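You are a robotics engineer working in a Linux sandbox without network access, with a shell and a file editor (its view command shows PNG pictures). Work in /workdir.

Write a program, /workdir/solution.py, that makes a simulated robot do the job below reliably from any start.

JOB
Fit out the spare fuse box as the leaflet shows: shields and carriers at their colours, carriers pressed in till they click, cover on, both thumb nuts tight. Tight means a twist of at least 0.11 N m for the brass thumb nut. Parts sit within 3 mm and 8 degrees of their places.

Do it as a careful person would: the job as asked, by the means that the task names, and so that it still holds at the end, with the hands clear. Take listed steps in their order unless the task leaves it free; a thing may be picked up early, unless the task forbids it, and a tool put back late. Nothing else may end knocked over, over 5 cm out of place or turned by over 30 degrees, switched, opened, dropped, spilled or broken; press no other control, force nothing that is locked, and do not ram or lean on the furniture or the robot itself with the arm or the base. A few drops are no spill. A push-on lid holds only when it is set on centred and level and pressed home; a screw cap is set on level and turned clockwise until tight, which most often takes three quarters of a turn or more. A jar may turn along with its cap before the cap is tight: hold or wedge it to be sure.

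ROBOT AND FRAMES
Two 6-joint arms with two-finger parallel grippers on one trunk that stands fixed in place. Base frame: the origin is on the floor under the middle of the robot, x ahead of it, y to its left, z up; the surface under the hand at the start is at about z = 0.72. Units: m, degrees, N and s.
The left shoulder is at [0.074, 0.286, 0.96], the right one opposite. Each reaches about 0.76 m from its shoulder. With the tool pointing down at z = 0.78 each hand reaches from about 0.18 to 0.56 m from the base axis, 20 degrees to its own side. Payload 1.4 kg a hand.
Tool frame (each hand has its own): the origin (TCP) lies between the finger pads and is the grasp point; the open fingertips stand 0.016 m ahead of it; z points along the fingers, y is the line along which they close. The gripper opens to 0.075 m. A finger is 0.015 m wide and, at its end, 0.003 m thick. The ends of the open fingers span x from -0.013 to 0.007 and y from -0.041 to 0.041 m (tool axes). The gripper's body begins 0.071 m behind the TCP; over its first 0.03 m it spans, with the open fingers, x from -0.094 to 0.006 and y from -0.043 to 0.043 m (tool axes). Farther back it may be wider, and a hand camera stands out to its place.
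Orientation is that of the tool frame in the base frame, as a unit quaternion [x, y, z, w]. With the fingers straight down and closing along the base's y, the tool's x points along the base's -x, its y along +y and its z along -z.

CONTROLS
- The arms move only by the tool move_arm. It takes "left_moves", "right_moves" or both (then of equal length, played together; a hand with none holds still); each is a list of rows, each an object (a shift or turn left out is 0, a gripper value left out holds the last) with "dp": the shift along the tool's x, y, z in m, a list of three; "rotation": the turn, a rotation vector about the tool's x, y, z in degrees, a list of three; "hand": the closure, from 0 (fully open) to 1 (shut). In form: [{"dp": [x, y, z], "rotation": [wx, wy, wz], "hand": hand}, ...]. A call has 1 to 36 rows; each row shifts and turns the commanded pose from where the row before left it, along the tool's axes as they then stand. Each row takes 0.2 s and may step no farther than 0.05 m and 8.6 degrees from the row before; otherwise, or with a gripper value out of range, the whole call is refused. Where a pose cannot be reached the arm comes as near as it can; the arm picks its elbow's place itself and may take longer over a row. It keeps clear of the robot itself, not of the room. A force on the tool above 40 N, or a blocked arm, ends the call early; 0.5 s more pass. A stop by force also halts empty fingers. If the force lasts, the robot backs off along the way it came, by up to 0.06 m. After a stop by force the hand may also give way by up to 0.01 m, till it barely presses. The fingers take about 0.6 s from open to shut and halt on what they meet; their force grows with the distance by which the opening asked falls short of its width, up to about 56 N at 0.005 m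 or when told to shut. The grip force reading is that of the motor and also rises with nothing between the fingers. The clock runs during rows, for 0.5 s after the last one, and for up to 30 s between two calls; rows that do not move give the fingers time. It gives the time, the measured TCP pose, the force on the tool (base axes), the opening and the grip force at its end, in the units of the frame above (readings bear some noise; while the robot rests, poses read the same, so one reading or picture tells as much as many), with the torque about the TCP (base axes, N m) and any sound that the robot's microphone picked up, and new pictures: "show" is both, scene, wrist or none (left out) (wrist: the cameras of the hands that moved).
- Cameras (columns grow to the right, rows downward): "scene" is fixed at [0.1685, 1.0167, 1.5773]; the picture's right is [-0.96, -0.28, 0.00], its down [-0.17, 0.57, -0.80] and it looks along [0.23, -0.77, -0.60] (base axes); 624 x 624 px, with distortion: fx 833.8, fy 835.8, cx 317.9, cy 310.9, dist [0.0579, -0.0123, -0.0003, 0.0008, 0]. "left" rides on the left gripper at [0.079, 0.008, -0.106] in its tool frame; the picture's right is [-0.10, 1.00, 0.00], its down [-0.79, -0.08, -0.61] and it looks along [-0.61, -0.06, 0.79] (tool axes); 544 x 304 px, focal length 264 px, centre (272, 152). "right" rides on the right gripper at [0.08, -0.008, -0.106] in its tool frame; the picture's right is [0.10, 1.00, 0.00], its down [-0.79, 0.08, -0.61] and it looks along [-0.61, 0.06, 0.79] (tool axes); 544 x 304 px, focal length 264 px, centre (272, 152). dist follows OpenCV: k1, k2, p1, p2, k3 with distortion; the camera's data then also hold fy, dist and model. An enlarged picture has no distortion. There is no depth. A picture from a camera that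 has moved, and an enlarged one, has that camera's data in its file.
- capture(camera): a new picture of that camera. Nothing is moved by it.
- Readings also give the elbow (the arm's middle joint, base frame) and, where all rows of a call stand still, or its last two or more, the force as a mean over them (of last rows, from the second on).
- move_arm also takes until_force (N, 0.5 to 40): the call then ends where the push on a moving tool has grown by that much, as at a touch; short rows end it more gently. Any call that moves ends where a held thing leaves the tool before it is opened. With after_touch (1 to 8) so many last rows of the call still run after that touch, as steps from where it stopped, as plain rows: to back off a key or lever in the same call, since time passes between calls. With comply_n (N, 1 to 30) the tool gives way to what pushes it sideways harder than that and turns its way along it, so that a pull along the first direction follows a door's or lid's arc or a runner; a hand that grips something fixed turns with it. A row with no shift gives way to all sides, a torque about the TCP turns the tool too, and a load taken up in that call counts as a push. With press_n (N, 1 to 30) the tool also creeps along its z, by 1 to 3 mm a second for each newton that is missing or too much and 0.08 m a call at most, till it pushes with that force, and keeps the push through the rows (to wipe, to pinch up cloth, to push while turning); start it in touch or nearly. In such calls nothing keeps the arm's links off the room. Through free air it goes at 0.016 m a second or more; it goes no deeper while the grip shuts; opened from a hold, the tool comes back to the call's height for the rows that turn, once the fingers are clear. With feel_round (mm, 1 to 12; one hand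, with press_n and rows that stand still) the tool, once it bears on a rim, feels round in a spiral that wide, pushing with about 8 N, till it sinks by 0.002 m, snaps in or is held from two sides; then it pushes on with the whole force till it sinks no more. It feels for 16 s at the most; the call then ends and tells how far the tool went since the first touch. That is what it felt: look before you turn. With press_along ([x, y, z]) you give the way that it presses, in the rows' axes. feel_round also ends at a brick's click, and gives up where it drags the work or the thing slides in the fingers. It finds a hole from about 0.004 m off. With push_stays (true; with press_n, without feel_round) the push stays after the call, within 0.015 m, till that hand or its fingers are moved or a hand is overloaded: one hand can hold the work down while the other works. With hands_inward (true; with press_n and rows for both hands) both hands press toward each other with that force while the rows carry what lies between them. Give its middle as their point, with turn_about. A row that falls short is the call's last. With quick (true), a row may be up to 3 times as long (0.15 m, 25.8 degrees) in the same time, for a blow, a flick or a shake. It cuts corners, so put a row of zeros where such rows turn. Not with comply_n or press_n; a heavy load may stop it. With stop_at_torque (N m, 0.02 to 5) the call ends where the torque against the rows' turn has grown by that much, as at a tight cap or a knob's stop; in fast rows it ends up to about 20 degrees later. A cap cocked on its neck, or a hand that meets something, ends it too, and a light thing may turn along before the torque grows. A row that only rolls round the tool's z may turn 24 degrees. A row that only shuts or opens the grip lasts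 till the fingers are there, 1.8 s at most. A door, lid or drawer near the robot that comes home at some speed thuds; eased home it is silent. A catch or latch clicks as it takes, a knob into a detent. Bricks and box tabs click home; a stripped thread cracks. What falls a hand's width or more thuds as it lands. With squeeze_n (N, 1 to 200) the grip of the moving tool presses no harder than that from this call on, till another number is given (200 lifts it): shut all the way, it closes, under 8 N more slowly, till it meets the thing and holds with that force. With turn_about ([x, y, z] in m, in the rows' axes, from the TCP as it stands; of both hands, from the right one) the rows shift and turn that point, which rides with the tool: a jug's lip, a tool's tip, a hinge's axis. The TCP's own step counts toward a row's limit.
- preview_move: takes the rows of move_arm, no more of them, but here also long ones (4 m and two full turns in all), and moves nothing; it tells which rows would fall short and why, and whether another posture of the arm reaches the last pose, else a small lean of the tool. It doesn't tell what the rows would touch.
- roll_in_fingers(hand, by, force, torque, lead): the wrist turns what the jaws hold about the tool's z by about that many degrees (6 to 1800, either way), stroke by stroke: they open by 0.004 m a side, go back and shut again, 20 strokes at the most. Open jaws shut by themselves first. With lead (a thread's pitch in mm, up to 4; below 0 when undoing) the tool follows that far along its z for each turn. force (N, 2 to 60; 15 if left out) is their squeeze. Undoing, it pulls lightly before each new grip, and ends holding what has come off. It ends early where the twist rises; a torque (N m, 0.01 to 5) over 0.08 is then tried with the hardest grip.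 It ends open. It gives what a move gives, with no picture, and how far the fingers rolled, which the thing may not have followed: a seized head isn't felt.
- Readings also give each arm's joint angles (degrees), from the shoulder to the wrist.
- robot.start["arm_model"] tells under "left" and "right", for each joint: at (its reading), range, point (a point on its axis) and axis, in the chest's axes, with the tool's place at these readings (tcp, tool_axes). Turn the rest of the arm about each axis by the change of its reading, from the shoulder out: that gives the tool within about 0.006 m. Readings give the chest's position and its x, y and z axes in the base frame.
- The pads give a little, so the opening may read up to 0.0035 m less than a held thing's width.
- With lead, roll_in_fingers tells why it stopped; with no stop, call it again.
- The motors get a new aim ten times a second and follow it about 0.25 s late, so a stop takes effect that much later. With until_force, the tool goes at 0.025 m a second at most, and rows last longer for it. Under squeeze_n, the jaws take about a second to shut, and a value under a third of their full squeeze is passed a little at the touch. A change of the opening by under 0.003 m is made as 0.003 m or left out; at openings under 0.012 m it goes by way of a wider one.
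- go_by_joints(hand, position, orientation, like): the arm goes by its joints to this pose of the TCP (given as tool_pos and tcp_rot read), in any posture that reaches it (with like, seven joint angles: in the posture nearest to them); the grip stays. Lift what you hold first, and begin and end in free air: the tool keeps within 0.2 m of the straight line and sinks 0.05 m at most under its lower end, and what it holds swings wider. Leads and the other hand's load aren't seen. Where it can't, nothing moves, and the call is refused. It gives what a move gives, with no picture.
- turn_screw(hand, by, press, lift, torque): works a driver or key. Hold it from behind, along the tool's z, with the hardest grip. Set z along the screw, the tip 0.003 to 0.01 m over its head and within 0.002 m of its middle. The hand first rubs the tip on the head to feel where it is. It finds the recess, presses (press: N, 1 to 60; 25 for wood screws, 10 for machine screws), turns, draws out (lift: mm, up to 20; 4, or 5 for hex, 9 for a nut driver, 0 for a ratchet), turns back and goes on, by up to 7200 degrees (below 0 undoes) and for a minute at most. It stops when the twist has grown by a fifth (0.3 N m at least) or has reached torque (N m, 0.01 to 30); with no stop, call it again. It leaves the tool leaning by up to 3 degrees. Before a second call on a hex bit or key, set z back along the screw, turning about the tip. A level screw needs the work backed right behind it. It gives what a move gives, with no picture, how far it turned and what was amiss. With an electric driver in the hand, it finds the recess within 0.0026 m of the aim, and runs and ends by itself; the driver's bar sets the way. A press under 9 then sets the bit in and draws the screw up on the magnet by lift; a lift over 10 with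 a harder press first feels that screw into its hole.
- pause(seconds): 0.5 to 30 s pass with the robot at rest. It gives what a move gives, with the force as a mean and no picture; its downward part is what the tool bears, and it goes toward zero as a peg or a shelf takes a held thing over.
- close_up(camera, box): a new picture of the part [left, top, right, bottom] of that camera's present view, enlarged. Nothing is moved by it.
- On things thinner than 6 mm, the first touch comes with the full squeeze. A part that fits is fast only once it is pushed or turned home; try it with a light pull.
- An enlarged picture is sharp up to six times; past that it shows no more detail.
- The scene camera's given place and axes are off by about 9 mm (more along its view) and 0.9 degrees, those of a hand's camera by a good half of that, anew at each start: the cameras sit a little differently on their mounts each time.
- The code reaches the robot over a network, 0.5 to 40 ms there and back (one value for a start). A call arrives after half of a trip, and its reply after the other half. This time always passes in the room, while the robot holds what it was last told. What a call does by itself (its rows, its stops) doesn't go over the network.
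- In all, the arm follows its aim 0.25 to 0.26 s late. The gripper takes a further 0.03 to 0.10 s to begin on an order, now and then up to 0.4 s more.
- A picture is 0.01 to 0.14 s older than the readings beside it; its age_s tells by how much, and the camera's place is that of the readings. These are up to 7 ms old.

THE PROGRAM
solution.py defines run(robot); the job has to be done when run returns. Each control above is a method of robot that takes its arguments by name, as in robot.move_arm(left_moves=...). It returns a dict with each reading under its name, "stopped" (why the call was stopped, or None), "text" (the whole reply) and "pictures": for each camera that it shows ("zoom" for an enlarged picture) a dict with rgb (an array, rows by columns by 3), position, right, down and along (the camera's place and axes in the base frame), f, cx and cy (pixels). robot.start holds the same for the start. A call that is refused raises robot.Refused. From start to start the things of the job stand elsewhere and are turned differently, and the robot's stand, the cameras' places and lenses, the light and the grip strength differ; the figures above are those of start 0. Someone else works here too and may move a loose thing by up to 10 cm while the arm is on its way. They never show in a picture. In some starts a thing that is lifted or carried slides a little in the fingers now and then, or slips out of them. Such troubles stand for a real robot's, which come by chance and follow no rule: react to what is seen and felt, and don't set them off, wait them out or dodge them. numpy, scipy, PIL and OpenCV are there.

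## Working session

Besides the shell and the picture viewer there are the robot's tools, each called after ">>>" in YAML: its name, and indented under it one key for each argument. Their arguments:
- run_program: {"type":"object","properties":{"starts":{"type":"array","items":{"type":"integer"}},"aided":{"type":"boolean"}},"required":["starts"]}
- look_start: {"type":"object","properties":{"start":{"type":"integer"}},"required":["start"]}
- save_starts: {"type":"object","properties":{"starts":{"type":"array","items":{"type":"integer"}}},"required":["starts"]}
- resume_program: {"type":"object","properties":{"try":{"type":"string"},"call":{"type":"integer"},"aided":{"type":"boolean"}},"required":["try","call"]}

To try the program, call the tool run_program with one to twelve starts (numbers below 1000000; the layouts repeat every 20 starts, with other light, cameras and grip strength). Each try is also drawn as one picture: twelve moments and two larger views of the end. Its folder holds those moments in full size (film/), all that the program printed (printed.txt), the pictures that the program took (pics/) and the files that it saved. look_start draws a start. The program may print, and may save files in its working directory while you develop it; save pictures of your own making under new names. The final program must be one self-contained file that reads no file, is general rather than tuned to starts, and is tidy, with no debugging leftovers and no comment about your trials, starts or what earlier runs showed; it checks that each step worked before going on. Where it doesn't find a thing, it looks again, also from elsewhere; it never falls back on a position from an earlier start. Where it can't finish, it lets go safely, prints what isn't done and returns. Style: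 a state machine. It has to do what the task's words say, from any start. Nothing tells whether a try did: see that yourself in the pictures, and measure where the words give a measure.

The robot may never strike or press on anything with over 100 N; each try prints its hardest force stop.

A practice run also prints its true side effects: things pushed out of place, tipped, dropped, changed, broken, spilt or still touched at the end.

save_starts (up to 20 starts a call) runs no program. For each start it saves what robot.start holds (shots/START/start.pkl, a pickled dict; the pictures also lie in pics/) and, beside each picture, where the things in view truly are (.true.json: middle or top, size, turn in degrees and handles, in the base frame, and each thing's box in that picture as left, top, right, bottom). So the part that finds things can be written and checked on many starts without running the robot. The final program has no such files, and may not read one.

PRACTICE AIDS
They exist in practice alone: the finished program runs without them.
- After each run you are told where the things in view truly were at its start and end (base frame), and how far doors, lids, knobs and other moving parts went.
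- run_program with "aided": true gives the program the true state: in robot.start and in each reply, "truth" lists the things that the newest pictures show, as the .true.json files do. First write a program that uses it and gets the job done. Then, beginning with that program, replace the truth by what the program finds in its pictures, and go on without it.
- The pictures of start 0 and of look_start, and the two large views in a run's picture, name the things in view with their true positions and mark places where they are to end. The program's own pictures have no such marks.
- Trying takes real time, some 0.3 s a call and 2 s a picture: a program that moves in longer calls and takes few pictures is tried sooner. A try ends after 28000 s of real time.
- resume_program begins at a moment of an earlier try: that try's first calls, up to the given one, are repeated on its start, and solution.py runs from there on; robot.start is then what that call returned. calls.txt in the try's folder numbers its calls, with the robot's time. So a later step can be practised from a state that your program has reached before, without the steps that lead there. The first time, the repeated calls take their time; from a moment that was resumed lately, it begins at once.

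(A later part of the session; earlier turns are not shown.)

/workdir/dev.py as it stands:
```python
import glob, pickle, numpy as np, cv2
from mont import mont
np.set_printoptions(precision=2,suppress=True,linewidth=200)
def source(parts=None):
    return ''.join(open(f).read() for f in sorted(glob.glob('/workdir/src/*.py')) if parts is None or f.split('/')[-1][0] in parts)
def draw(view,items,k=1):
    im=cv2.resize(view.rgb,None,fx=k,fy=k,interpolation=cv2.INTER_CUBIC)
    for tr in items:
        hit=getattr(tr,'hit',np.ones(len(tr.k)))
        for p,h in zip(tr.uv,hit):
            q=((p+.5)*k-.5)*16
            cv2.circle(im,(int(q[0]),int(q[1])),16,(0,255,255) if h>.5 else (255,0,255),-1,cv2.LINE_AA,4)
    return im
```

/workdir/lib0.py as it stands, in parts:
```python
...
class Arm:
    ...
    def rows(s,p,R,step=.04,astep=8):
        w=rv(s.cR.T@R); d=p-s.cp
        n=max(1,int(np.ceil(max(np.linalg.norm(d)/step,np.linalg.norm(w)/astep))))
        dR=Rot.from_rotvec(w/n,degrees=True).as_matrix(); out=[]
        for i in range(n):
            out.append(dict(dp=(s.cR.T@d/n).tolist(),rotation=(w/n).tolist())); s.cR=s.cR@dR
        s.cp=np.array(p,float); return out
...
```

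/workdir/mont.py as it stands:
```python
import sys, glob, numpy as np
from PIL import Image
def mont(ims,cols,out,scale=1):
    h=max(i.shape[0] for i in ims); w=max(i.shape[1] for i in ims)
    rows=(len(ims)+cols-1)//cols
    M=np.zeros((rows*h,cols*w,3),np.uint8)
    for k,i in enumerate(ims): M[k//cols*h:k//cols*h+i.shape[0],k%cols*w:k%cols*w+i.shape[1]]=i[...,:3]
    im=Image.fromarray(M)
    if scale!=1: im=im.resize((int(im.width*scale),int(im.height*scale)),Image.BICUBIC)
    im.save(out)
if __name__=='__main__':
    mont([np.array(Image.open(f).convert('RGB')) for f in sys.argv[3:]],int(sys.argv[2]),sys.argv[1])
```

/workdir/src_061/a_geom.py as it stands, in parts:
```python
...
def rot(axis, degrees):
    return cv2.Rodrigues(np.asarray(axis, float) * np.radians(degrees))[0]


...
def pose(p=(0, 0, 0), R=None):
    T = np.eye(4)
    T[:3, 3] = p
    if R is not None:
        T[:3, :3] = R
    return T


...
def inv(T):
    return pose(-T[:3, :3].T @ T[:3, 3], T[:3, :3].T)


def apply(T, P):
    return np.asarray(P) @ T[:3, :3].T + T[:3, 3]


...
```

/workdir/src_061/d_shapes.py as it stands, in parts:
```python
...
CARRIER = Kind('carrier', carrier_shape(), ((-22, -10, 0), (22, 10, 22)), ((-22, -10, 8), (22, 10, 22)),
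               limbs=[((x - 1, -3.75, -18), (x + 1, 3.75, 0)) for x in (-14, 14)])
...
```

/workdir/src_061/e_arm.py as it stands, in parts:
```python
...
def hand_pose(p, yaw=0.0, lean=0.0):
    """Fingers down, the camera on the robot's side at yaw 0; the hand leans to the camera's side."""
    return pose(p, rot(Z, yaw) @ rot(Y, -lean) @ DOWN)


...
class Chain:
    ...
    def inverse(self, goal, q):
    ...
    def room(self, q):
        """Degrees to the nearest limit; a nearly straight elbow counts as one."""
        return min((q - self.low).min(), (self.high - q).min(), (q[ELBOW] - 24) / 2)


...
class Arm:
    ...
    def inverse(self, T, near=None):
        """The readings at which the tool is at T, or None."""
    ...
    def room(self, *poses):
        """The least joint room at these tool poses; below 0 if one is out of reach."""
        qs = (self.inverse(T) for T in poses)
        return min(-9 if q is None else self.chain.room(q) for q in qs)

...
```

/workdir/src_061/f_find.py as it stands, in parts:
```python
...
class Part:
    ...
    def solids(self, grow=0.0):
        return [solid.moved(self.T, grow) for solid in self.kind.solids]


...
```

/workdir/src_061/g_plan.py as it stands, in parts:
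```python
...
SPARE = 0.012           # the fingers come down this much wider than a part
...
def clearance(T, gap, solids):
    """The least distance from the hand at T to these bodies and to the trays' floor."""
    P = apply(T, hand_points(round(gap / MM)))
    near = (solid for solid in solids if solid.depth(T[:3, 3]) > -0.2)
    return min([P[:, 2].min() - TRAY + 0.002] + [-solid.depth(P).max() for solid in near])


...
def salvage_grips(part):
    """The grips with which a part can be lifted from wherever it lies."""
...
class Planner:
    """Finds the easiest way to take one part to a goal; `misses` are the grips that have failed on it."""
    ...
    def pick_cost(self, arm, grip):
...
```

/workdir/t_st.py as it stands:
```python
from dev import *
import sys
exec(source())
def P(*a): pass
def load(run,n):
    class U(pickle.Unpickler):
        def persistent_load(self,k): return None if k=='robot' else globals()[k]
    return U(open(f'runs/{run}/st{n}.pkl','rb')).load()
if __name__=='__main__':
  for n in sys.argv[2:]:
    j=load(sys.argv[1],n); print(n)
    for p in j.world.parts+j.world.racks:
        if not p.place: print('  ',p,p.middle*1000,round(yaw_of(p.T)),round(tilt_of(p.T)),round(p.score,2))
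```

>>> run_program:
  starts: [400,402,403,404,405,409,410,413,416,417,418,419]

```text
start 400: the program ran to its end; ended at 1477 s after 840 calls; force stops 0; side effects: none; picture: runs/061_start400/film.png
truly, at the start (base frame, m): six-way fuse base middle [0.458, -0.039, 0.755], turned -93.0 degrees; green fuse shield middle [0.462, 0.261, 0.73], turned -15.0 degrees; red fuse shield middle [0.384, 0.347, 0.73], turned -89.0 degrees; yellow fuse shield middle [0.473, 0.208, 0.73], turned -89.0 degrees; blue fuse shield middle [0.387, 0.207, 0.73], turned -89.0 degrees; white fuse shield middle [0.47, 0.348, 0.73], turned -89.0 degrees; white fuse shield middle [0.385, 0.277, 0.73], turned -89.0 degrees; fuse cover middle [0.565, 0.28, 0.75], turned -89.0 degrees; green fuse carrier middle [0.396, -0.405, 0.745], turned -90.0 degrees; red fuse carrier middle [0.482, -0.265, 0.745], turned -90.0 degrees; yellow fuse carrier middle [0.396, -0.265, 0.745], turned -90.0 degrees; blue fuse carrier middle [0.482, -0.335, 0.745], turned -90.0 degrees; white fuse carrier middle [0.396, -0.335, 0.745], turned -90.0 degrees; white fuse carrier middle [0.482, -0.405, 0.745], turned -90.0 degrees; brass thumb nut middle [0.539, -0.269, 0.73], turned -51.0 degrees; brass thumb nut middle [0.568, -0.375, 0.73], turned -90.0 degrees
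truly, at the end (base frame, m): six-way fuse base middle [0.46, -0.039, 0.755], turned -93.0 degrees; fuse cover middle [0.462, -0.014, 0.766], turned -93.0 degrees; brass thumb nut middle [0.467, 0.092, 0.787], turned -69.0 degrees; brass thumb nut middle [0.456, -0.12, 0.787], turned 171.0 degrees; fuse carrier tray middle [0.488, -0.335, 0.731], turned -90.0 degrees; fuse shield tray middle [0.477, 0.279, 0.728], turned -89.0 degrees
fit: test drop
the brass nut has slipped out of the fingers
fit: test drop
the brass nut has slipped out of the fingers
pick: stopped in row 3 (right hand): the held thing left the tool; the commanded pose is now the measured one
pick: stopped in row 2 (right hand): the held thing left the tool; the commanded pose is now the measured one
pick: the fingers do not get down to the brass nut
pick: stopped in row 9 (right hand): the held thing left the tool; the commanded pose is now the measured one
the brass nut has slipped out of the fingers

start 402: the program ran to its end; ended at 1099 s after 685 calls; force stops 0; side effects: none; picture: runs/061_start402/film.png
truly, at the start (base frame, m): six-way fuse base middle [0.456, 0.014, 0.755], turned -85.0 degrees; green fuse shield middle [0.481, 0.337, 0.73], turned 57.0 degrees; red fuse shield middle [0.385, 0.405, 0.73], turned -94.0 degrees; yellow fuse shield middle [0.462, 0.26, 0.73], turned -94.0 degrees; blue fuse shield middle [0.376, 0.266, 0.73], turned -94.0 degrees; white fuse shield middle [0.471, 0.4, 0.73], turned -94.0 degrees; white fuse shield middle [0.381, 0.335, 0.73], turned -94.0 degrees; fuse cover middle [0.56, 0.324, 0.75], turned -94.0 degrees; green fuse carrier middle [0.396, -0.355, 0.745], turned -90.0 degrees; red fuse carrier middle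 [0.482, -0.215, 0.745], turned -90.0 degrees; yellow fuse carrier middle [0.396, -0.215, 0.745], turned -90.0 degrees; blue fuse carrier middle [0.482, -0.285, 0.745], turned -90.0 degrees; white fuse carrier middle [0.396, -0.285, 0.745], turned -90.0 degrees; white fuse carrier middle [0.482, -0.355, 0.745], turned -90.0 degrees; brass thumb nut middle [0.55, -0.248, 0.73], turned 46.0 degrees; brass thumb nut middle [0.568, -0.302, 0.73], turned -123.0 degrees
truly, at the end (base frame, m): six-way fuse base middle [0.457, 0.014, 0.755], turned -85.0 degrees; green fuse shield middle [0.449, 0.118, 0.746], turned 95.0 degrees; red fuse shield middle [0.451, 0.087, 0.746], turned -86.0 degrees; yellow fuse shield middle [0.454, 0.054, 0.746], turned 95.0 degrees; blue fuse shield middle [0.456, 0.023, 0.746], turned -86.0 degrees; white fuse shield middle [0.459, -0.008, 0.746], turned -85.0 degrees; white fuse shield middle [0.461, -0.041, 0.746], turned -86.0 degrees; fuse cover middle [0.469, 0.329, 0.75], turned -36.0 degrees; green fuse carrier middle [0.449, 0.118, 0.754], turned -85.0 degrees; red fuse carrier middle [0.451, 0.086, 0.754], turned -86.0 degrees; yellow fuse carrier middle [0.454, 0.054, 0.754], turned -86.0 degrees; blue fuse carrier middle [0.456, 0.022, 0.754], turned -87.0 degrees; white fuse carrier middle [0.459, -0.008, 0.754], turned -86.0 degrees; white fuse carrier middle [0.461, -0.042, 0.754], turned 94.0 degrees; brass thumb nut middle [0.55, -0.248, 0.73], turned 46.0 degrees; brass thumb nut middle [0.568, -0.302, 0.73], turned -123.0 degrees
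check: the blue shield in way 3 does not sit well
fit: test drop
the cream cover has slipped out of the fingers
not done: the cream cover
not done: the brass nut
not done: the brass nut

start 403: the program ran to its end; ended at 1295 s after 833 calls; force stops 0; side effects: none; picture: runs/061_start403/film.png
truly, at the start (base frame, m): six-way fuse base middle [0.448, 0.018, 0.755], turned -79.0 degrees; green fuse shield middle [0.459, 0.331, 0.73], turned -93.0 degrees; red fuse shield middle [0.378, 0.406, 0.73], turned -93.0 degrees; yellow fuse shield middle [0.455, 0.261, 0.73], turned -93.0 degrees; blue fuse shield middle [0.369, 0.266, 0.73], turned -93.0 degrees; white fuse shield middle [0.463, 0.401, 0.73], turned -93.0 degrees; white fuse shield middle [0.373, 0.336, 0.73], turned -93.0 degrees; fuse cover middle [0.553, 0.325, 0.75], turned -93.0 degrees; green fuse carrier middle [0.396, -0.355, 0.745], turned -90.0 degrees; red fuse carrier middle [0.482, -0.215, 0.745], turned -90.0 degrees; yellow fuse carrier middle [0.396, -0.215, 0.745], turned -90.0 degrees; blue fuse carrier middle [0.482, -0.285, 0.745], turned -90.0 degrees; white fuse carrier middle [0.396, -0.285, 0.745], turned -90.0 degrees; white fuse carrier middle [0.482, -0.355, 0.745], turned -90.0 degrees; brass thumb nut middle [0.574, -0.216, 0.73], turned 23.0 degrees; brass thumb nut middle [0.568, -0.325, 0.73], turned -90.0 degrees
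truly, at the end (base frame, m): six-way fuse base middle [0.45, 0.019, 0.755], turned -79.0 degrees; fuse cover middle [0.445, 0.043, 0.766], turned -79.0 degrees; brass thumb nut middle [0.465, -0.061, 0.787], turned 22.0 degrees; brass thumb nut middle [0.425, 0.147, 0.787], turned -85.0 degrees; fuse shield tray middle [0.465, 0.331, 0.728], turned -93.0 degrees; fuse carrier tray middle [0.488, -0.285, 0.731], turned -90.0 degrees
fit: test drop
the green shield has slipped out of the fingers
fit: test drop
the red shield has slipped out of the fingers
fit: test drop
the yellow shield has slipped out of the fingers

start 404: the program ran to its end; ended at 1653 s after 1093 calls; force stops 0; side effects: none; picture: runs/061_start404/film.png
truly, at the start (base frame, m): six-way fuse base middle [0.448, -0.03, 0.755], turned -90.0 degrees; green fuse shield middle [0.39, 0.276, 0.73], turned -24.0 degrees; red fuse shield middle [0.321, 0.343, 0.73], turned -91.0 degrees; yellow fuse shield middle [0.405, 0.202, 0.73], turned -91.0 degrees; blue fuse shield middle [0.319, 0.203, 0.73], turned -91.0 degrees; white fuse shield middle [0.407, 0.342, 0.73], turned -91.0 degrees; white fuse shield middle [0.32, 0.273, 0.73], turned -91.0 degrees; fuse cover middle [0.5, 0.271, 0.75], turned -91.0 degrees; green fuse carrier middle [0.341, -0.394, 0.745], turned -92.0 degrees; red fuse carrier middle [0.431, -0.257, 0.745], turned -92.0 degrees; yellow fuse carrier middle [0.345, -0.254, 0.745], turned -92.0 degrees; blue fuse carrier middle [0.48, -0.339, 0.734], turned 47.0 degrees; white fuse carrier middle [0.343, -0.324, 0.745], turned -92.0 degrees; white fuse carrier middle [0.427, -0.397, 0.745], turned -92.0 degrees; brass thumb nut middle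 [0.527, -0.3, 0.73], turned 75.0 degrees; brass thumb nut middle [0.514, -0.369, 0.73], turned -92.0 degrees
truly, at the end (base frame, m): six-way fuse base middle [0.448, -0.03, 0.755], turned -90.0 degrees; fuse cover middle [0.449, -0.005, 0.766], turned -90.0 degrees; brass thumb nut middle [0.449, 0.101, 0.787], turned 64.0 degrees; brass thumb nut middle [0.448, -0.111, 0.787], turned -57.0 degrees; fuse carrier tray middle [0.435, -0.327, 0.731], turned -92.0 degrees; fuse shield tray middle [0.412, 0.272, 0.728], turned -91.0 degrees
fit: test drop
the white shield has slipped out of the fingers
fit: test drop
the white shield has slipped out of the fingers
fit: test drop
the yellow shield has slipped out of the fingers
fit: stopped in row 6 (right hand): the held thing left the tool; the commanded pose is now the measured one
the blue carrier has slipped out of the fingers
fit: test drop
the brass nut has slipped out of the fingers
fit: test drop
the brass nut has slipped out of the fingers

start 405: the program ran to its end; ended at 965 s after 530 calls; force stops 0; side effects: none; picture: runs/061_start405/film.png
truly, at the start (base frame, m): six-way fuse base middle [0.447, 0.013, 0.755], turned -74.0 degrees; green fuse shield middle [0.509, 0.365, 0.73], turned 97.0 degrees; red fuse shield middle [0.408, 0.416, 0.73], turned -94.0 degrees; yellow fuse shield middle [0.483, 0.27, 0.73], turned -94.0 degrees; blue fuse shield middle [0.398, 0.276, 0.73], turned -94.0 degrees; white fuse shield middle [0.494, 0.41, 0.73], turned -94.0 degrees; white fuse shield middle [0.403, 0.346, 0.73], turned -94.0 degrees; fuse cover middle [0.582, 0.333, 0.75], turned -94.0 degrees; green fuse carrier middle [0.396, -0.355, 0.745], turned -90.0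 degrees; red fuse carrier middle [0.482, -0.215, 0.745], turned -90.0 degrees; yellow fuse carrier middle [0.396, -0.215, 0.745], turned -90.0 degrees; blue fuse carrier middle [0.482, -0.285, 0.745], turned -90.0 degrees; white fuse carrier middle [0.396, -0.285, 0.745], turned -90.0 degrees; white fuse carrier middle [0.482, -0.355, 0.745], turned -90.0 degrees; brass thumb nut middle [0.568, -0.245, 0.73], turned -90.0 degrees; brass thumb nut middle [0.568, -0.325, 0.73], turned -90.0 degrees
truly, at the end (base frame, m): six-way fuse base middle [0.447, 0.013, 0.755], turned -74.0 degrees; green fuse shield middle [0.418, 0.114, 0.746], turned 106.0 degrees; white fuse shield middle [0.454, -0.009, 0.746], turned -74.0 degrees; white fuse shield middle [0.463, -0.039, 0.746], turned -74.0 degrees; fuse cover middle [0.582, 0.333, 0.75], turned -94.0 degrees; green fuse carrier middle [0.418, 0.114, 0.754], turned -74.0 degrees; red fuse carrier middle [0.637, 0.072, 0.73], turned 166.0 degrees; yellow fuse carrier middle [0.436, 0.052, 0.754], turned -74.0 degrees; white fuse carrier middle [0.454, -0.01, 0.754], turned -74.0 degrees; white fuse carrier middle [0.473, -0.046, 0.772], turned 101.0 degrees; brass thumb nut middle [0.568, -0.245, 0.73], turned -90.0 degrees; brass thumb nut middle [0.568, -0.325, 0.73], turned -90.0 degrees; fuse shield tray middle [0.495, 0.339, 0.728], turned -94.0 degrees; fuse carrier tray middle [0.488, -0.285, 0.731], turned -90.0 degrees
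fit: the green carrier does not go into its shield
fit: test drop
the red carrier has slipped out of the fingers
choose: no arm can bring a part for the red carrier in way 5
fit: test drop
the white carrier has slipped out of the fingers
choose: no arm can bring a part for the white carrier in way 1
choose: no arm can bring a part for the red carrier in way 5
choose: no arm can bring a part for the white carrier in way 1
choose: no arm can bring a part for the red carrier in way 5
choose: no arm can bring a part for the white carrier in way 1
choose: no arm can bring a part for the red carrier in way 5
choose: no arm can bring a part for the white carrier in way 1
choose: no arm can bring a part for the red carrier in way 5
choose: no arm can bring a part for the white carrier in way 1
choose: no arm can bring a part for the red carrier in way 5
choose: no arm can bring a part for the white carrier in way 1
choose: no arm can bring a part for the red carrier in way 5
not done: the red carrier in way 5
not done: the white carrier in way 1
not done: the cream cover
not done: the brass nut
not done: the brass nut

start 409: the program ran to its end; ended at 1658 s after 1015 calls; force stops 0; side effects: none; picture: runs/061_start409/film.png
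truly, at the start (base frame, m): six-way fuse base middle [0.446, 0.061, 0.755], turned -78.0 degrees; green fuse shield middle [0.481, 0.387, 0.73], turned -91.0 degrees; red fuse shield middle [0.396, 0.459, 0.73], turned -91.0 degrees; yellow fuse shield middle [0.479, 0.317, 0.73], turned -91.0 degrees; blue fuse shield middle [0.393, 0.319, 0.73], turned -91.0 degrees; white fuse shield middle [0.482, 0.457, 0.73], turned -91.0 degrees; white fuse shield middle [0.395, 0.389, 0.73], turned -91.0 degrees; fuse cover middle [0.575, 0.385, 0.75], turned -91.0 degrees; green fuse carrier middle [0.396, -0.305, 0.745], turned -90.0 degrees; red fuse carrier middle [0.482, -0.165, 0.745], turned -90.0 degrees; yellow fuse carrier middle [0.396, -0.165, 0.745], turned -90.0 degrees; blue fuse carrier middle [0.482, -0.235, 0.745], turned -90.0 degrees; white fuse carrier middle [0.396, -0.235, 0.745], turned -90.0 degrees; white fuse carrier middle [0.482, -0.305, 0.745], turned -90.0 degrees; brass thumb nut middle [0.568, -0.195, 0.73], turned -90.0 degrees; brass thumb nut middle [0.568, -0.275, 0.73], turned -90.0 degrees
truly, at the end (base frame, m): six-way fuse base middle [0.447, 0.061, 0.755], turned -79.0 degrees; fuse cover middle [0.443, 0.085, 0.766], turned -79.0 degrees; brass thumb nut middle [0.463, -0.018, 0.787], turned -80.0 degrees; brass thumb nut middle [0.421, 0.19, 0.787], turned 0.0 degrees; fuse shield tray middle [0.487, 0.387, 0.728], turned -91.0 degrees; fuse carrier tray middle [0.488, -0.235, 0.731], turned -90.0 degrees
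fit: test drop
the white shield has slipped out of the fingers
fit: test drop
the yellow shield has slipped out of the fingers
fit: test drop
the brass nut has slipped out of the fingers
fit: test drop
the brass nut has slipped out of the fingers

start 410: the program ran to its end; ended at 1067 s after 635 calls; force stops 0; side effects: none; picture: runs/061_start410/film.png
truly, at the start (base frame, m): six-way fuse base middle [0.49, -0.031, 0.755], turned -87.0 degrees; green fuse shield middle [0.451, 0.281, 0.73], turned -176.0 degrees; red fuse shield middle [0.387, 0.352, 0.73], turned -88.0 degrees; yellow fuse shield middle [0.478, 0.215, 0.73], turned -88.0 degrees; blue fuse shield middle [0.392, 0.212, 0.73], turned -88.0 degrees; white fuse shield middle [0.473, 0.355, 0.73], turned -88.0 degrees; white fuse shield middle [0.389, 0.282, 0.73], turned -88.0 degrees; fuse cover middle [0.569, 0.289, 0.75], turned -88.0 degrees; green fuse carrier middle [0.396, -0.405, 0.745], turned -90.0 degrees; red fuse carrier middle [0.482, -0.265, 0.745], turned -90.0 degrees; yellow fuse carrier middle [0.396, -0.265, 0.745], turned -90.0 degrees; blue fuse carrier middle [0.533, -0.313, 0.734], turned -171.0 degrees; white fuse carrier middle [0.396, -0.335, 0.745], turned -90.0 degrees; white fuse carrier middle [0.482, -0.405, 0.745], turned -90.0 degrees; brass thumb nut middle [0.573, -0.266, 0.73], turned 0.0 degrees; brass thumb nut middle [0.568, -0.375, 0.73], turned -90.0 degrees
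truly, at the end (base frame, m): six-way fuse base middle [0.49, -0.031, 0.755], turned -87.0 degrees; green fuse shield middle [0.485, 0.074, 0.746], turned -87.0 degrees; red fuse shield middle [0.487, 0.041, 0.746], turned -87.0 degrees; yellow fuse shield middle [0.488, 0.01, 0.746], turned -87.0 degrees; blue fuse shield middle [0.49, -0.023, 0.746], turned -87.0 degrees; white fuse shield middle [0.492, -0.054, 0.746], turned -87.0 degrees; white fuse shield middle [0.494, -0.086, 0.746], turned -87.0 degrees; fuse cover middle [0.569, 0.289, 0.75], turned -88.0 degrees; green fuse carrier middle [0.485, 0.073, 0.754], turned -87.0 degrees; red fuse carrier middle [0.487, 0.041, 0.754], turned -87.0 degrees; yellow fuse carrier middle [0.488, 0.009, 0.754], turned -87.0 degrees; blue fuse carrier middle [0.49, -0.023, 0.754], turned 93.0 degrees; white fuse carrier middle [0.681, 0.006, 0.73], turned 108.0 degrees; white fuse carrier middle [0.492, -0.055, 0.754], turned -87.0 degrees; brass thumb nut middle [0.574, -0.266, 0.73], turned 0.0 degrees; brass thumb nut middle [0.568, -0.375, 0.73], turned -90.0 degrees
fit: test drop
the blue carrier has slipped out of the fingers
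fit: test drop
the white carrier has slipped out of the fingers
fit: test drop
the white carrier has slipped out of the fingers
choose: no arm can bring a part for the white carrier in way 1
choose: no arm can bring a part for the white carrier in way 1
choose: no arm can bring a part for the white carrier in way 1
choose: no arm can bring a part for the white carrier in way 1
choose: no arm can bring a part for the white carrier in way 1
choose: no arm can bring a part for the white carrier in way 1
choose: no arm can bring a part for the white carrier in way 1
choose: no arm can bring a part for the white carrier in way 1
choose: no arm can bring a part for the white carrier in way 1
choose: no arm can bring a part for the white carrier in way 1
not done: the white carrier in way 1
not done: the cream cover
not done: the brass nut
not done: the brass nut

start 413: the program ran to its end; ended at 1816 s after 1105 calls; force stops 0; side effects: none; picture: runs/061_start413/film.png
truly, at the start (base frame, m): six-way fuse base middle [0.482, 0.12, 0.755], turned -88.0 degrees; green fuse shield middle [0.501, 0.41, 0.73], turned -62.0 degrees; red fuse shield middle [0.406, 0.49, 0.73], turned -89.0 degrees; yellow fuse shield middle [0.495, 0.351, 0.73], turned -89.0 degrees; blue fuse shield middle [0.409, 0.35, 0.73], turned -89.0 degrees; white fuse shield middle [0.492, 0.491, 0.73], turned -89.0 degrees; white fuse shield middle [0.408, 0.42, 0.73], turned -89.0 degrees; fuse cover middle [0.588, 0.423, 0.75], turned -89.0 degrees; green fuse carrier middle [0.396, -0.255, 0.745], turned -90.0 degrees; red fuse carrier middle [0.482, -0.115, 0.745], turned -90.0 degrees; yellow fuse carrier middle [0.396, -0.115, 0.745], turned -90.0 degrees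; blue fuse carrier middle [0.528, -0.184, 0.734], turned 179.0 degrees; white fuse carrier middle [0.396, -0.185, 0.745], turned -90.0 degrees; white fuse carrier middle [0.482, -0.255, 0.745], turned -90.0 degrees; brass thumb nut middle [0.545, -0.122, 0.73], turned -81.0 degrees; brass thumb nut middle [0.568, -0.225, 0.73], turned -90.0 degrees
truly, at the end (base frame, m): six-way fuse base middle [0.482, 0.12, 0.755], turned -87.0 degrees; fuse cover middle [0.482, 0.144, 0.766], turned -87.0 degrees; brass thumb nut middle [0.477, 0.251, 0.787], turned -25.0 degrees; brass thumb nut middle [0.486, 0.039, 0.787], turned -76.0 degrees; fuse shield tray middle [0.5, 0.421, 0.728], turned -89.0 degrees; fuse carrier tray middle [0.489, -0.185, 0.731], turned -90.0 degrees
fit: test drop
the red carrier has slipped out of the fingers
fit: test drop
the brass nut has slipped out of the fingers

start 416: the program ran to its end; ended at 1421 s after 882 calls; force stops 0; side effects: none; picture: runs/061_start416/film.png
truly, at the start (base frame, m): six-way fuse base middle [0.469, 0.002, 0.755], turned -91.0 degrees; green fuse shield middle [0.482, 0.323, 0.73], turned -93.0 degrees; red fuse shield middle [0.399, 0.397, 0.73], turned -93.0 degrees; yellow fuse shield middle [0.478, 0.253, 0.73], turned -93.0 degrees; blue fuse shield middle [0.392, 0.258, 0.73], turned -93.0 degrees; white fuse shield middle [0.485, 0.393, 0.73], turned -93.0 degrees; white fuse shield middle [0.396, 0.327, 0.73], turned -93.0 degrees; fuse cover middle [0.575, 0.319, 0.75], turned -93.0 degrees; green fuse carrier middle [0.396, -0.355, 0.745], turned -90.0 degrees; red fuse carrier middle [0.482, -0.215, 0.745], turned -90.0 degrees; yellow fuse carrier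 middle [0.396, -0.215, 0.745], turned -90.0 degrees; blue fuse carrier middle [0.482, -0.285, 0.745], turned -90.0 degrees; white fuse carrier middle [0.396, -0.285, 0.745], turned -90.0 degrees; white fuse carrier middle [0.482, -0.355, 0.745], turned -90.0 degrees; brass thumb nut middle [0.568, -0.245, 0.73], turned -90.0 degrees; brass thumb nut middle [0.568, -0.325, 0.73], turned -90.0 degrees
truly, at the end (base frame, m): six-way fuse base middle [0.469, 0.002, 0.755], turned -91.0 degrees; fuse cover middle [0.47, 0.027, 0.766], turned -91.0 degrees; brass thumb nut middle [0.471, 0.133, 0.787], turned -98.0 degrees; brass thumb nut middle [0.468, -0.079, 0.787], turned 144.0 degrees; fuse carrier tray middle [0.489, -0.285, 0.731], turned -90.0 degrees; fuse shield tray middle [0.488, 0.323, 0.728], turned -93.0 degrees
fit: test drop
the brass nut has slipped out of the fingers
fit: test drop
the brass nut has slipped out of the fingers

start 417: the program ran to its end; ended at 1559 s after 989 calls; force stops 0; side effects: none; picture: runs/061_start417/film.png
truly, at the start (base frame, m): six-way fuse base middle [0.47, 0.007, 0.755], turned -95.0 degrees; green fuse shield middle [0.487, 0.349, 0.73], turned -60.0 degrees; red fuse shield middle [0.411, 0.409, 0.73], turned -93.0 degrees; yellow fuse shield middle [0.49, 0.265, 0.73], turned -93.0 degrees; blue fuse shield middle [0.404, 0.269, 0.73], turned -93.0 degrees; white fuse shield middle [0.497, 0.404, 0.73], turned -93.0 degrees; white fuse shield middle [0.408, 0.339, 0.73], turned -93.0 degrees; fuse cover middle [0.587, 0.33, 0.75], turned -93.0 degrees; green fuse carrier middle [0.396, -0.355, 0.745], turned -90.0 degrees; red fuse carrier middle [0.482, -0.215,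 0.745], turned -90.0 degrees; yellow fuse carrier middle [0.396, -0.215, 0.745], turned -90.0 degrees; blue fuse carrier middle [0.482, -0.285, 0.745], turned -90.0 degrees; white fuse carrier middle [0.396, -0.285, 0.745], turned -90.0 degrees; white fuse carrier middle [0.482, -0.355, 0.745], turned -90.0 degrees; brass thumb nut middle [0.562, -0.221, 0.73], turned 167.0 degrees; brass thumb nut middle [0.568, -0.325, 0.73], turned -90.0 degrees
truly, at the end (base frame, m): six-way fuse base middle [0.469, 0.006, 0.755], turned -94.0 degrees; fuse cover middle [0.471, 0.031, 0.766], turned -94.0 degrees; brass thumb nut middle [0.478, 0.137, 0.787], turned -78.0 degrees; brass thumb nut middle [0.464, -0.074, 0.787], turned 145.0 degrees; fuse shield tray middle [0.499, 0.334, 0.728], turned -93.0 degrees; fuse carrier tray middle [0.489, -0.285, 0.731], turned -90.0 degrees
check: the white shield in way 1 does not sit well
fit: test drop
the cream cover has slipped out of the fingers
fit: the cover does not find a stud
fit: test drop
the brass nut has slipped out of the fingers
fit: test drop
the brass nut has slipped out of the fingers

start 418: the program ran to its end; ended at 1579 s after 990 calls; force stops 0; side effects: none; picture: runs/061_start418/film.png
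truly, at the start (base frame, m): six-way fuse base middle [0.458, 0.058, 0.755], turned -94.0 degrees; green fuse shield middle [0.47, 0.385, 0.73], turned -89.0 degrees; red fuse shield middle [0.383, 0.453, 0.73], turned -89.0 degrees; yellow fuse shield middle [0.471, 0.315, 0.73], turned -89.0 degrees; blue fuse shield middle [0.385, 0.313, 0.73], turned -89.0 degrees; white fuse shield middle [0.469, 0.455, 0.73], turned -89.0 degrees; white fuse shield middle [0.384, 0.383, 0.73], turned -89.0 degrees; fuse cover middle [0.564, 0.386, 0.75], turned -89.0 degrees; green fuse carrier middle [0.396, -0.305, 0.745], turned -90.0 degrees; red fuse carrier middle [0.482, -0.165, 0.745], turned -90.0 degrees; yellow fuse carrier middle [0.396, -0.165, 0.745], turned -90.0 degrees; blue fuse carrier middle [0.482, -0.235, 0.745], turned -90.0 degrees; white fuse carrier middle [0.396, -0.235, 0.745], turned -90.0 degrees; white fuse carrier middle [0.482, -0.305, 0.745], turned -90.0 degrees; brass thumb nut middle [0.56, -0.218, 0.73], turned -45.0 degrees; brass thumb nut middle [0.568, -0.275, 0.73], turned -90.0 degrees
truly, at the end (base frame, m): six-way fuse base middle [0.46, 0.057, 0.755], turned -94.0 degrees; fuse cover middle [0.461, 0.082, 0.766], turned -93.0 degrees; brass thumb nut middle [0.455, -0.024, 0.787], turned -106.0 degrees; brass thumb nut middle [0.468, 0.188, 0.787], turned -93.0 degrees; fuse shield tray middle [0.476, 0.385, 0.728], turned -89.0 degrees; fuse carrier tray middle [0.488, -0.235, 0.731], turned -90.0 degrees
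fit: test drop
the white shield has slipped out of the fingers
fit: test drop
the white shield has slipped out of the fingers
fit: test drop
the green shield has slipped out of the fingers
fit: test drop
the brass nut has slipped out of the fingers
fit: test drop
the brass nut has slipped out of the fingers

start 419: the program ran to its end; ended at 2055 s after 1208 calls; force stops 0; side effects: none; picture: runs/061_start419/film.png
truly, at the start (base frame, m): six-way fuse base middle [0.473, 0.006, 0.755], turned -87.0 degrees; green fuse shield middle [0.472, 0.328, 0.73], turned -92.0 degrees; red fuse shield middle [0.388, 0.4, 0.73], turned -92.0 degrees; yellow fuse shield middle [0.469, 0.258, 0.73], turned -92.0 degrees; blue fuse shield middle [0.384, 0.261, 0.73], turned -92.0 degrees; white fuse shield middle [0.474, 0.398, 0.73], turned -92.0 degrees; white fuse shield middle [0.386, 0.33, 0.73], turned -92.0 degrees; fuse cover middle [0.566, 0.324, 0.75], turned -92.0 degrees; green fuse carrier middle [0.396, -0.355, 0.745], turned -90.0 degrees; red fuse carrier middle [0.482, -0.215, 0.745], turned -90.0 degrees; yellow fuse carrier middle [0.396, -0.215, 0.745], turned -90.0 degrees; blue fuse carrier middle [0.482, -0.285, 0.745], turned -90.0 degrees; white fuse carrier middle [0.396, -0.285, 0.745], turned -90.0 degrees; white fuse carrier middle [0.482, -0.355, 0.745], turned -90.0 degrees; brass thumb nut middle [0.559, -0.239, 0.73], turned 87.0 degrees; brass thumb nut middle [0.568, -0.325, 0.73], turned -90.0 degrees
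truly, at the end (base frame, m): six-way fuse base middle [0.473, 0.007, 0.755], turned -87.0 degrees; fuse cover middle [0.472, 0.032, 0.766], turned -87.0 degrees; brass thumb nut middle [0.466, 0.137, 0.787], turned 21.0 degrees; brass thumb nut middle [0.477, -0.074, 0.787], turned -78.0 degrees; fuse carrier tray middle [0.488, -0.285, 0.731], turned -90.0 degrees; fuse shield tray middle [0.477, 0.327, 0.728], turned -92.0 degrees
fit: stopped in row 27 (left hand): the held thing left the tool; the commanded pose is now the measured one
the yellow shield has slipped out of the fingers
pick: stopped in row 7 (right hand): the held thing left the tool; the commanded pose is now the measured one
the white carrier has slipped out of the fingers
fit: test drop
the cream cover has slipped out of the fingers
fit: test drop
the brass nut has slipped out of the fingers
fit: test drop
the brass nut has slipped out of the fingers
fit: stopped in row 8 (right hand): the held thing left the tool; the commanded pose is now the measured one
the brass nut has slipped out of the fingers
```

```bash
cd /workdir; sed -n '/DROP/,$p' runs/061_start402/log.txt | grep -v '^#\|rack?' | head -32 | cut -c1-120; echo =====; grep -v '^#\|base\|wide\|held 0' runs/061_start400/log.txt | grep -B12 -A26 'row 3 (right' | cut -c1-100
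```

```text
!! DROP cream cover [0.51 0.18 0.87]
!! test drop
@ call 483
   hunt cream cover 0.43 0.73 201 [461.08 231.37 755.41] [ 0.03 -0.03 -1.  ]
@ call 485
   hunt cream cover 0.47 0.73 228 [461.96 231.11 755.06] [-0.02  0.03 -1.  ]
@ call 487
   hunt cream cover 0.41 0.76 176 [464.59 224.78 754.41] [ 0.01 -0.03 -1.  ]
   see cream cover 0.77 [-0.07 -4.   -1.69 -1.77 -0.69 -0.25]
@ call 490
== cream cover -> table left 13.1 270 -10 10
   see cream cover 0.73 [-0.55 -3.58 -0.87 -0.94 -0.25  0.54]
   off [ 1.84  0.63 49.05]
   see cream cover 0.69 [ 1.55 -0.83  0.41 -0.17 -0.28 -0.41]
   off [ 2.34  0.39 24.07]
   see cream cover 0.65 [-0.96 -0.    0.64  0.34 -0.19  0.22]
   off [ 1.03  0.58 -0.17]
   gap 0.0024 0.0020000000000000434 58.1
   held 0.66 [-0.31 -0.    0.65 -0.23 -0.53  0.19] 0
@ call 508
   hunt cream cover 0.47 0.76 242 [472.34 320.75 754.95] [-0.    0.01 -1.  ]
   see cream cover 0.76 [ 0.02 -0.   -0.02 -0.02 -0.03 -0.  ]
@ call 511
== cream cover -> table left 13.5 90 -10 10
   see cream cover 0.67 [ 0.47  0.4  -2.66 -0.83 -0.76  0.6 ]
@ call 516
   hunt cream cover 0.46 0.78 224 [475.36 319.38 753.97] [ 0.    0.02 -1.  ]
   see cream cover 0.78 [ 0.01  0.05 -0.01  0.02 -0.01  0.01]
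@ call 519
== cream cover -> table left 14.9 90 -10 10
   see cream cover 0.68 [ 1.17  2.91 -3.94 -0.38 -0.89  0.79]
@ call 524
=====
   hunt brass nut 0.33 0.70 85 [ 509.78 -154.02  731.59] [-0.04  1.    0.01]
   see brass nut 0.71 [ 0.24  0.84  0.45  0.48 -0.4  -0.16]
   rack? white carrier 0.0 0
@ call 635
== brass nut -> brass nut left 2.7 0 28 0
   see brass nut 0.33 [  2.57 -10.82   4.8   -0.35   0.08   0.03]
   rack? white carrier 0.0 0
@ call 641
== brass nut -> table right 30.3 90 10 -40
   off [ 2.73  2.54 52.19]
   off [ 1.86  0.45 19.54]
   off [1.59 1.32 2.75]
!! stopped in row 3 (right hand): the held thing left the tool; the commanded pose is now the measur
@ call 650
== brass nut -> table right 31.3 90 10 -40
   off [-2.13 -0.5  47.65]
   off [ 2.17  2.03 21.68]
   off [0.96 3.04 2.27]
!! stopped in row 2 (right hand): the held thing left the tool; the commanded pose is now the measur
@ call 658
== brass nut -> table right 34.3 90 10 -40
   off [-1.   -0.38 48.51]
   off [-1.37 -0.34 20.26]
   off [-0.97 -0.31 10.07]
   off [-1.72  0.18  9.93]
   off [-0.51 -0.53  9.67]
   off [-1.11 -0.31  9.53]
   off [-1.29 -0.16  9.63]
!! the fingers do not get down to the brass nut
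@ call 669
== brass nut -> table right 35.0 180 10 -40
   off [ 1.96 -3.34 41.74]
   off [ 1.28 -3.21 11.93]
   off [ 2.26 -4.62 -3.19]
   off [ 2.36 -4.57 -1.82]
   gap 0.0114 0.012000000000000004 45.0
!! stopped in row 9 (right hand): the held thing left the tool; the commanded pose is now the measur
@ call 680
   hunt brass nut 0.51 0.82 85 [ 515.37 -132.99  732.83] [ 0.02  1.   -0.03]
```

```bash
cd /workdir && cat > pic.py <<'E'
import sys,glob,os,cv2,numpy as np
from mont import mont
def files(run):
    F=sorted(glob.glob(f'runs/{run}/pics/*.png'),key=lambda f:int(os.path.basename(f).split('_')[0]))
    C=[int(l.split()[0]) for l in open(f'runs/{run}/calls.txt') if 'capture' in l or 'close_up' in l]
    return dict(zip(C[::-1],F[::-1]))
def after(run,c):
    F=files(run); return F[min(k for k in F if k>c)]
if __name__=='__main__':
    ims=[cv2.resize(cv2.imread(after(a.split(':')[0],int(c))),(544,304))[...,::-1] for a in sys.argv[2:] for c in a.split(':')[1].split(',')]
    mont(ims,int(sys.argv[1]),'v/a.png')
E
grep -v '^#\|base\|wide\|held 0\|rack?' runs/061_start405/log.txt | sed -n '/DROP white/,$p' | head -24 | cut -c1-100;  grep -A8 'DROP red' runs/061_start405/log.txt | cut -c1-100;  grep -B6 -m1 'no arm' runs/061_start410/log.txt | cut -c1-100; grep -B6 -m1 'no arm' runs/061_start405/log.txt | cut -c1-100
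```

```text
!! DROP white carrier [ 0.45 -0.01  0.81]
!! test drop
@ call 422
== white carrier -> white carrier in way 2 right 3.0 0 10 -1
   see white carrier 0.83 [-5.58 -4.46  4.39 -1.13  2.06 -4.83]
   off [ 3.45  3.6  45.28]
   see white carrier 0.86 [ 1.4   0.41 -1.35 -0.29  0.73 -0.25]
   off [-1.34  0.49 21.65]
   see white carrier 0.85 [ 0.43  0.39 -0.34 -0.12 -0.4  -0.01]
   off [-1.59 -0.61 -0.37]
   gap 0.0192 0.02 40.3
  blade hover [-3.39  0.29 20.54] [11.81  0.43 -0.23]
  blade hover [-3.51  0.37  5.79] [12.15 -0.09  0.  ]
  blade sweep [ 2.37 -0.8  -0.28] [11.65  0.41  0.06]
  blade upright [-0.94  4.8  -5.4 ] [ 1.54  0.98 -0.03]
  push 5 
  push 9 
  push 13 
  push 17 
  push 21 snap
  sits white carrier 0.77 0.81 [ 0.2  -1.84  0.04  0.11  0.07 -0.71] [-1.19 -2.93  1.84 -2.44 -0.56 
@ call 455
== white carrier -> table left 8.0 90 10 -10
   see white carrier 0.28 [-13.67  -1.37 -16.28  -0.1    1.97   0.15]
!! DROP red carrier [0.41 0.08 0.81]
!! test drop
# recover 480.4
# choose 486.3
@ call 326
# search 486.3
   hunt red carrier 0.15 0.64 152 [403.53  90.78 771.67] [-0.13 -0.37  0.92]
# choose 489.4
@ call 328
@ call 587
# search 958.2
   hunt white carrier 0.46 0.83 136 [677.57   8.92 733.36] [ 0.   -1.    0.01]
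   see white carrier 0.84 [-0.16 -0.15 -0.2  -2.13 -0.21  1.8 ]
# choose 965.5
@ call 590
!! no arm can bring a part for the white carrier in way 1
@ call 333
# search 514.2
   hunt red carrier 0.71 0.84 143 [644.17  82.43 729.83] [-0.01 -1.    0.  ]
   see red carrier 0.85 [-1.07  1.13  0.68 -0.02 -0.2   0.16]
# choose 529.9
@ call 337
!! no arm can bring a part for the red carrier in way 5
```

```bash
cd /workdir && grep -v '^#\|base\|wide\|held 0\|rack?' runs/061_start405/log.txt | sed -n '/@ call 455/,$p' | head -22 | cut -c1-100; python3 pic.py 3 061_start402:483,501,506,511 061_start405:455,460,333 061_start400:641,647
```

```text
@ call 455
== white carrier -> table left 8.0 90 10 -10
   see white carrier 0.28 [-13.67  -1.37 -16.28  -0.1    1.97   0.15]
@ call 461
!! no arm can bring a part for the white carrier in way 1
@ call 463
!! no arm can bring a part for the red carrier in way 5
@ call 465
!! no arm can bring a part for the white carrier in way 1
@ call 467
   hunt red carrier 0.15 0.73 99 [472.81 664.57 742.4 ] [ 0.15 -0.22 -0.97]
@ call 469
   hunt red carrier -0.01 0.81 39 [520.03 696.54 737.96] [-0.08  0.77  0.63]
@ call 471
@ call 471
   hunt red carrier 0.74 0.83 143 [643.67  82.01 729.85] [-0.01 -1.    0.  ]
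   see red carrier 0.85 [-1.41  1.44  0.81  0.   -0.34  0.18]
@ call 475
!! no arm can bring a part for the red carrier in way 5
@ call 477
!! no arm can bring a part for the white carrier in way 1
@ call 479
```

View /workdir/v/a.png

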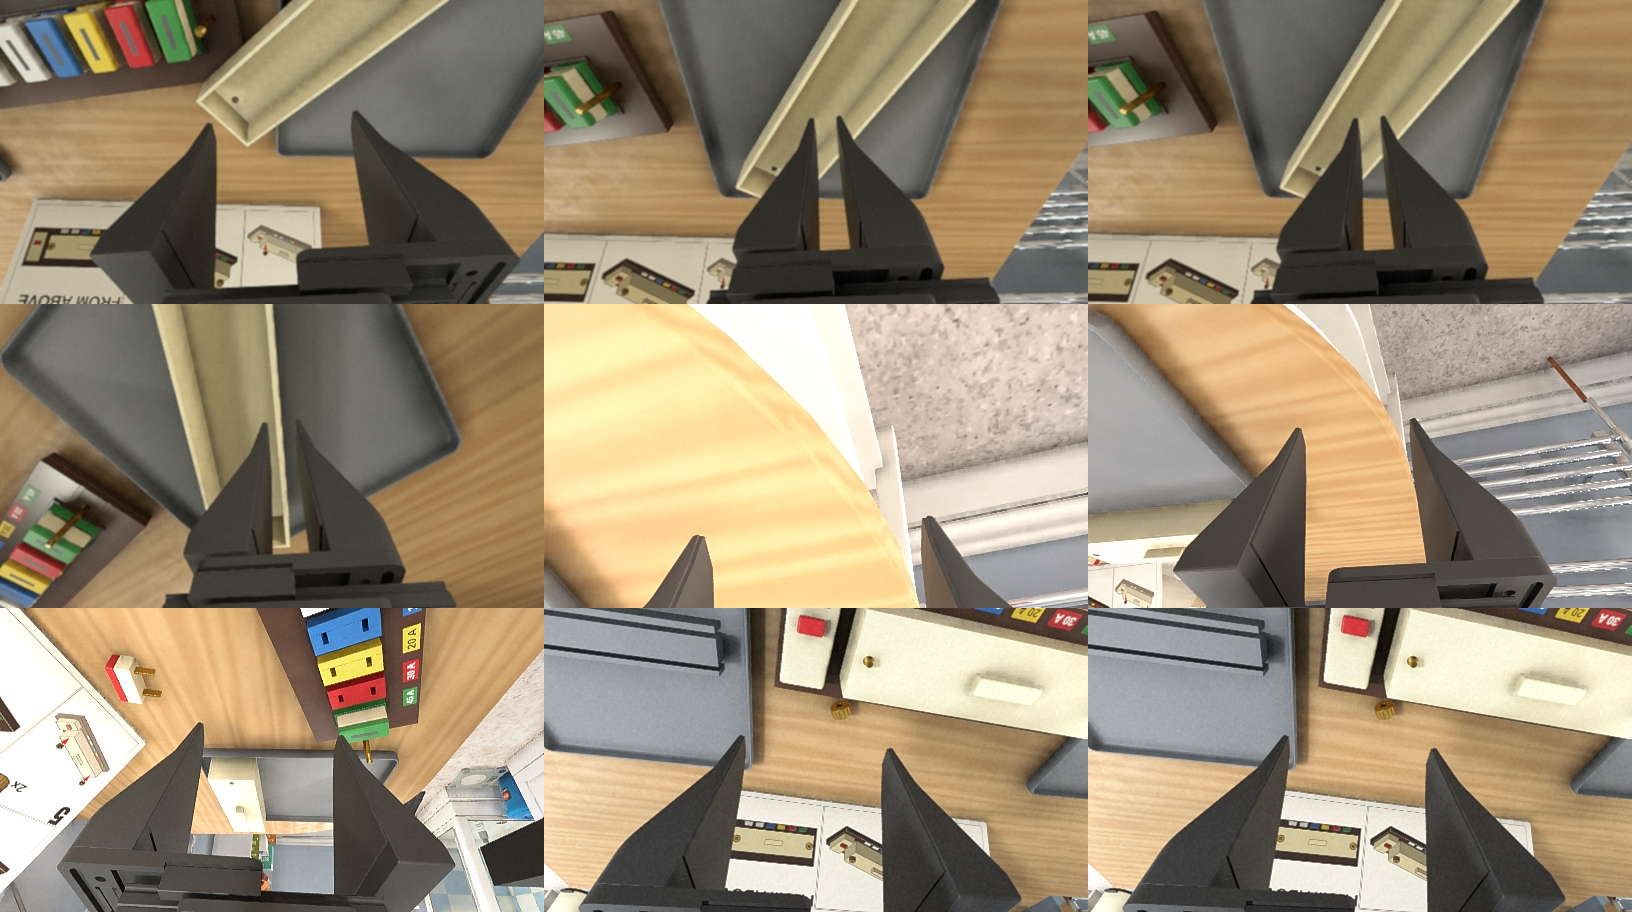

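```bash
cd /workdir && python3 t_st.py 061_start405 422 455 461 475; python3 t_st.py 061_start400 635 641
```

```text
422
   brass nut [ 572.53 -320.86  727.58] 0 0 0.85
   brass nut [ 570.18 -240.9   727.9 ] 0 1 0.85
   white carrier [ 402.76 -280.51  749.77] 7 2 0.83
   cream cover [571.59 345.39 745.28] 178 1 0.83
   white carrier [422.95 610.48 732.29] -98 91 0.7
   red carrier [645.07  83.39 728.7 ] -101 90 0.84
   white carrier [576.93 701.25 732.03] -107 90 0.74
   black rack [ 395.85 -284.88  736.14] -178 2 0.0
   black rack [ 486.13 -283.07  730.37] 1 1 0.0
455
   brass nut [ 572.53 -320.86  727.58] 0 0 0.85
   brass nut [ 570.18 -240.9   727.9 ] 0 1 0.85
   cream cover [571.59 345.39 745.28] 178 1 0.83
   white carrier [422.95 610.48 732.29] -98 91 0.7
   red carrier [645.07  83.39 728.7 ] -101 90 0.84
   white carrier [576.93 701.25 732.03] -107 90 0.74
   black rack [ 395.85 -284.88  736.14] -178 2 0.0
   black rack [ 486.13 -283.07  730.37] 1 1 0.0
461
   brass nut [ 572.53 -320.86  727.58] 0 0 0.85
   brass nut [ 570.18 -240.9   727.9 ] 0 1 0.85
   cream cover [571.59 345.39 745.28] 178 1 0.83
   red carrier [645.07  83.39 728.7 ] -101 90 0.84
   white carrier [576.93 701.25 732.03] -107 90 0.74
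   black rack [ 395.85 -284.88  736.14] -178 2 0.0
   black rack [ 486.13 -283.07  730.37] 1 1 0.0
475
   brass nut [ 572.53 -320.86  727.58] 0 0 0.85
   brass nut [ 570.18 -240.9   727.9 ] 0 1 0.85
   cream cover [571.59 345.39 745.28] 178 1 0.83
   red carrier [644.77  83.28 728.42] -101 90 0.83
   white carrier [575.96 694.37 733.12] -106 90 0.72
   black rack [ 395.85 -284.88  736.14] -178 2 0.0
   black rack [ 486.13 -283.07  730.37] 1 1 0.0
635
   white carrier [610.54 585.92 751.46] 78 0 0.66
   brass nut [ 509.29 -153.99  732.38] -124 90 0.7
   brass nut [491.19 149.16 731.39] 0 1 0.64
   black rack [ 370.57 -344.04  733.21] -1 2 0.0
   black rack [ 457.68 -344.67  730.27] -2 1 0.0
641
   white carrier [610.54 585.92 751.46] 78 0 0.66
   brass nut [ 509.29 -153.99  732.38] -124 90 0.7
   black rack [ 370.57 -344.04  733.21] -1 2 0.0
   black rack [ 457.68 -344.67  730.27] -2 1 0.0
```

```bash
cd /workdir && cat > t_n5.py <<'E'
from t_st import *
for r,c,col in (('061_start405',337,'red'),('061_start410',590,'white')):
    j=load(r,c); w=j.world
    part=[p for p in w.parts if p.kind is CARRIER and p.fallen and p.colour==col][0]
    print(part.middle,apply(inv(w.base),part.middle)*1000,part.T[:3,2])
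    pl=Planner(j.arms,part,salvage_grips(part),w.solids(part)); rows=[]
    for g in pl.grips:
        for a in j.arms:
            T=part.T@g.T; q=a.inverse(T)
            if q is not None and a.chain.room(q)>-3 and not g.shallow: rows.append((round(a.room(T),1),a.side,g.yaw,g.lean,g.aside,round(pl.pick_cost(a,g),1),'clear',round(clearance(T,g.width+SPARE,pl.solids)*1000,1),round(clearance(T,g.width+SPARE,[])*1000,1),q.round()))
    for x in sorted(rows,key=lambda x:-x[0])[:7]: print(*x)
a=j.left; print(a.chain.low,a.chain.high)
for lean,roll in ((0,0),(20,0),(35,0),(42,0),(0,30),(0,45)):
    out=[]
    for lim in (3.5,-2):
        for d in np.arange(0.8,0.3,-0.005):
            T=hand_pose((0.074+d,0.286,0.74),0,lean) if not roll else pose((0.074+d,0.286,0.74),rot(Y,-roll))@hand_pose((0,0,0),-90,0)
            if a.room(T)>lim: out.append(round(d,3)); break
    print(lean,roll,out)
E
OMP_NUM_THREADS=1 python3 t_n5.py
```

```text
[0.65 0.08 0.73] [208.72 -24.91 -13.58] [ 0.98 -0.2   0.  ]
21.4 left 90 42 -0.006 inf clear -20.2 3.0 [23. 65. 67.  4. 97.  7.]
19.9 left 90 42 0 inf clear -25.5 0.0 [23. 67. 64.  6. 97.  7.]
18.3 left 90 42 0.006 inf clear -30.7 3.0 [23. 68. 61.  8. 97.  7.]
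13.7 left 90 35 -0.006 inf clear -33.4 3.0 [23. 71. 51. 21. 96.  8.]
11.6 left 90 35 0 inf clear -38.6 0.1 [23. 73. 47. 23. 96.  8.]
9.2 left 90 35 0.006 inf clear -43.8 3.1 [23. 75. 42. 26. 96.  8.]
[0.68 0.01 0.73] [189.58  -6.58  -8.04] [ 0.4  -0.92 -0.03]
[-148.  -88.    2.  -88.    2. -118.] [173. 118. 175.  88. 178. 118.]
0 0 [np.float64(0.425), np.float64(0.435)]
20 0 [np.float64(0.51), np.float64(0.515)]
35 0 [np.float64(0.575), np.float64(0.58)]
42 0 [np.float64(0.6), np.float64(0.605)]
0 30 [np.float64(0.59), np.float64(0.595)]
0 45 [np.float64(0.64), np.float64(0.645)]
```

```bash
cd /workdir && python3 - <<'E'
import json,glob
for s in range(20):
    for f in glob.glob(f'shots/{s}/pics/*scene*.true.json')+glob.glob(f'shots/{s}/*scene*.true.json'):
        d=json.load(open(f)); d=d if isinstance(d,list) else d.get('things',d)
        L=[t for t in d if 'leaflet' in t['name']]; B=[t for t in d if 'base' in t['name']][0]
        print(s,B.get('middle'),B.get('turn'),[{k:v for k,v in t.items() if k not in('name','box')} for t in L]); break
E
ls shots/5 shots/5/pics
```

```text
0 None None []
1 None None []
2 None None []
3 None None []
4 None None []
5 None None []
6 None None []
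7 None None []
8 None None []
9 None None []
10 None None []
11 None None []
12 None None []
13 None None []
14 None None []
15 None None []
16 None None []
17 None None []
18 None None []
19 None None []
shots/5:
pics
start.pkl

shots/5/pics:
000_left.json
000_left.png
000_left.true.json
000_right.json
000_right.png
000_right.true.json
000_scene.json
000_scene.png
000_scene.true.json
```

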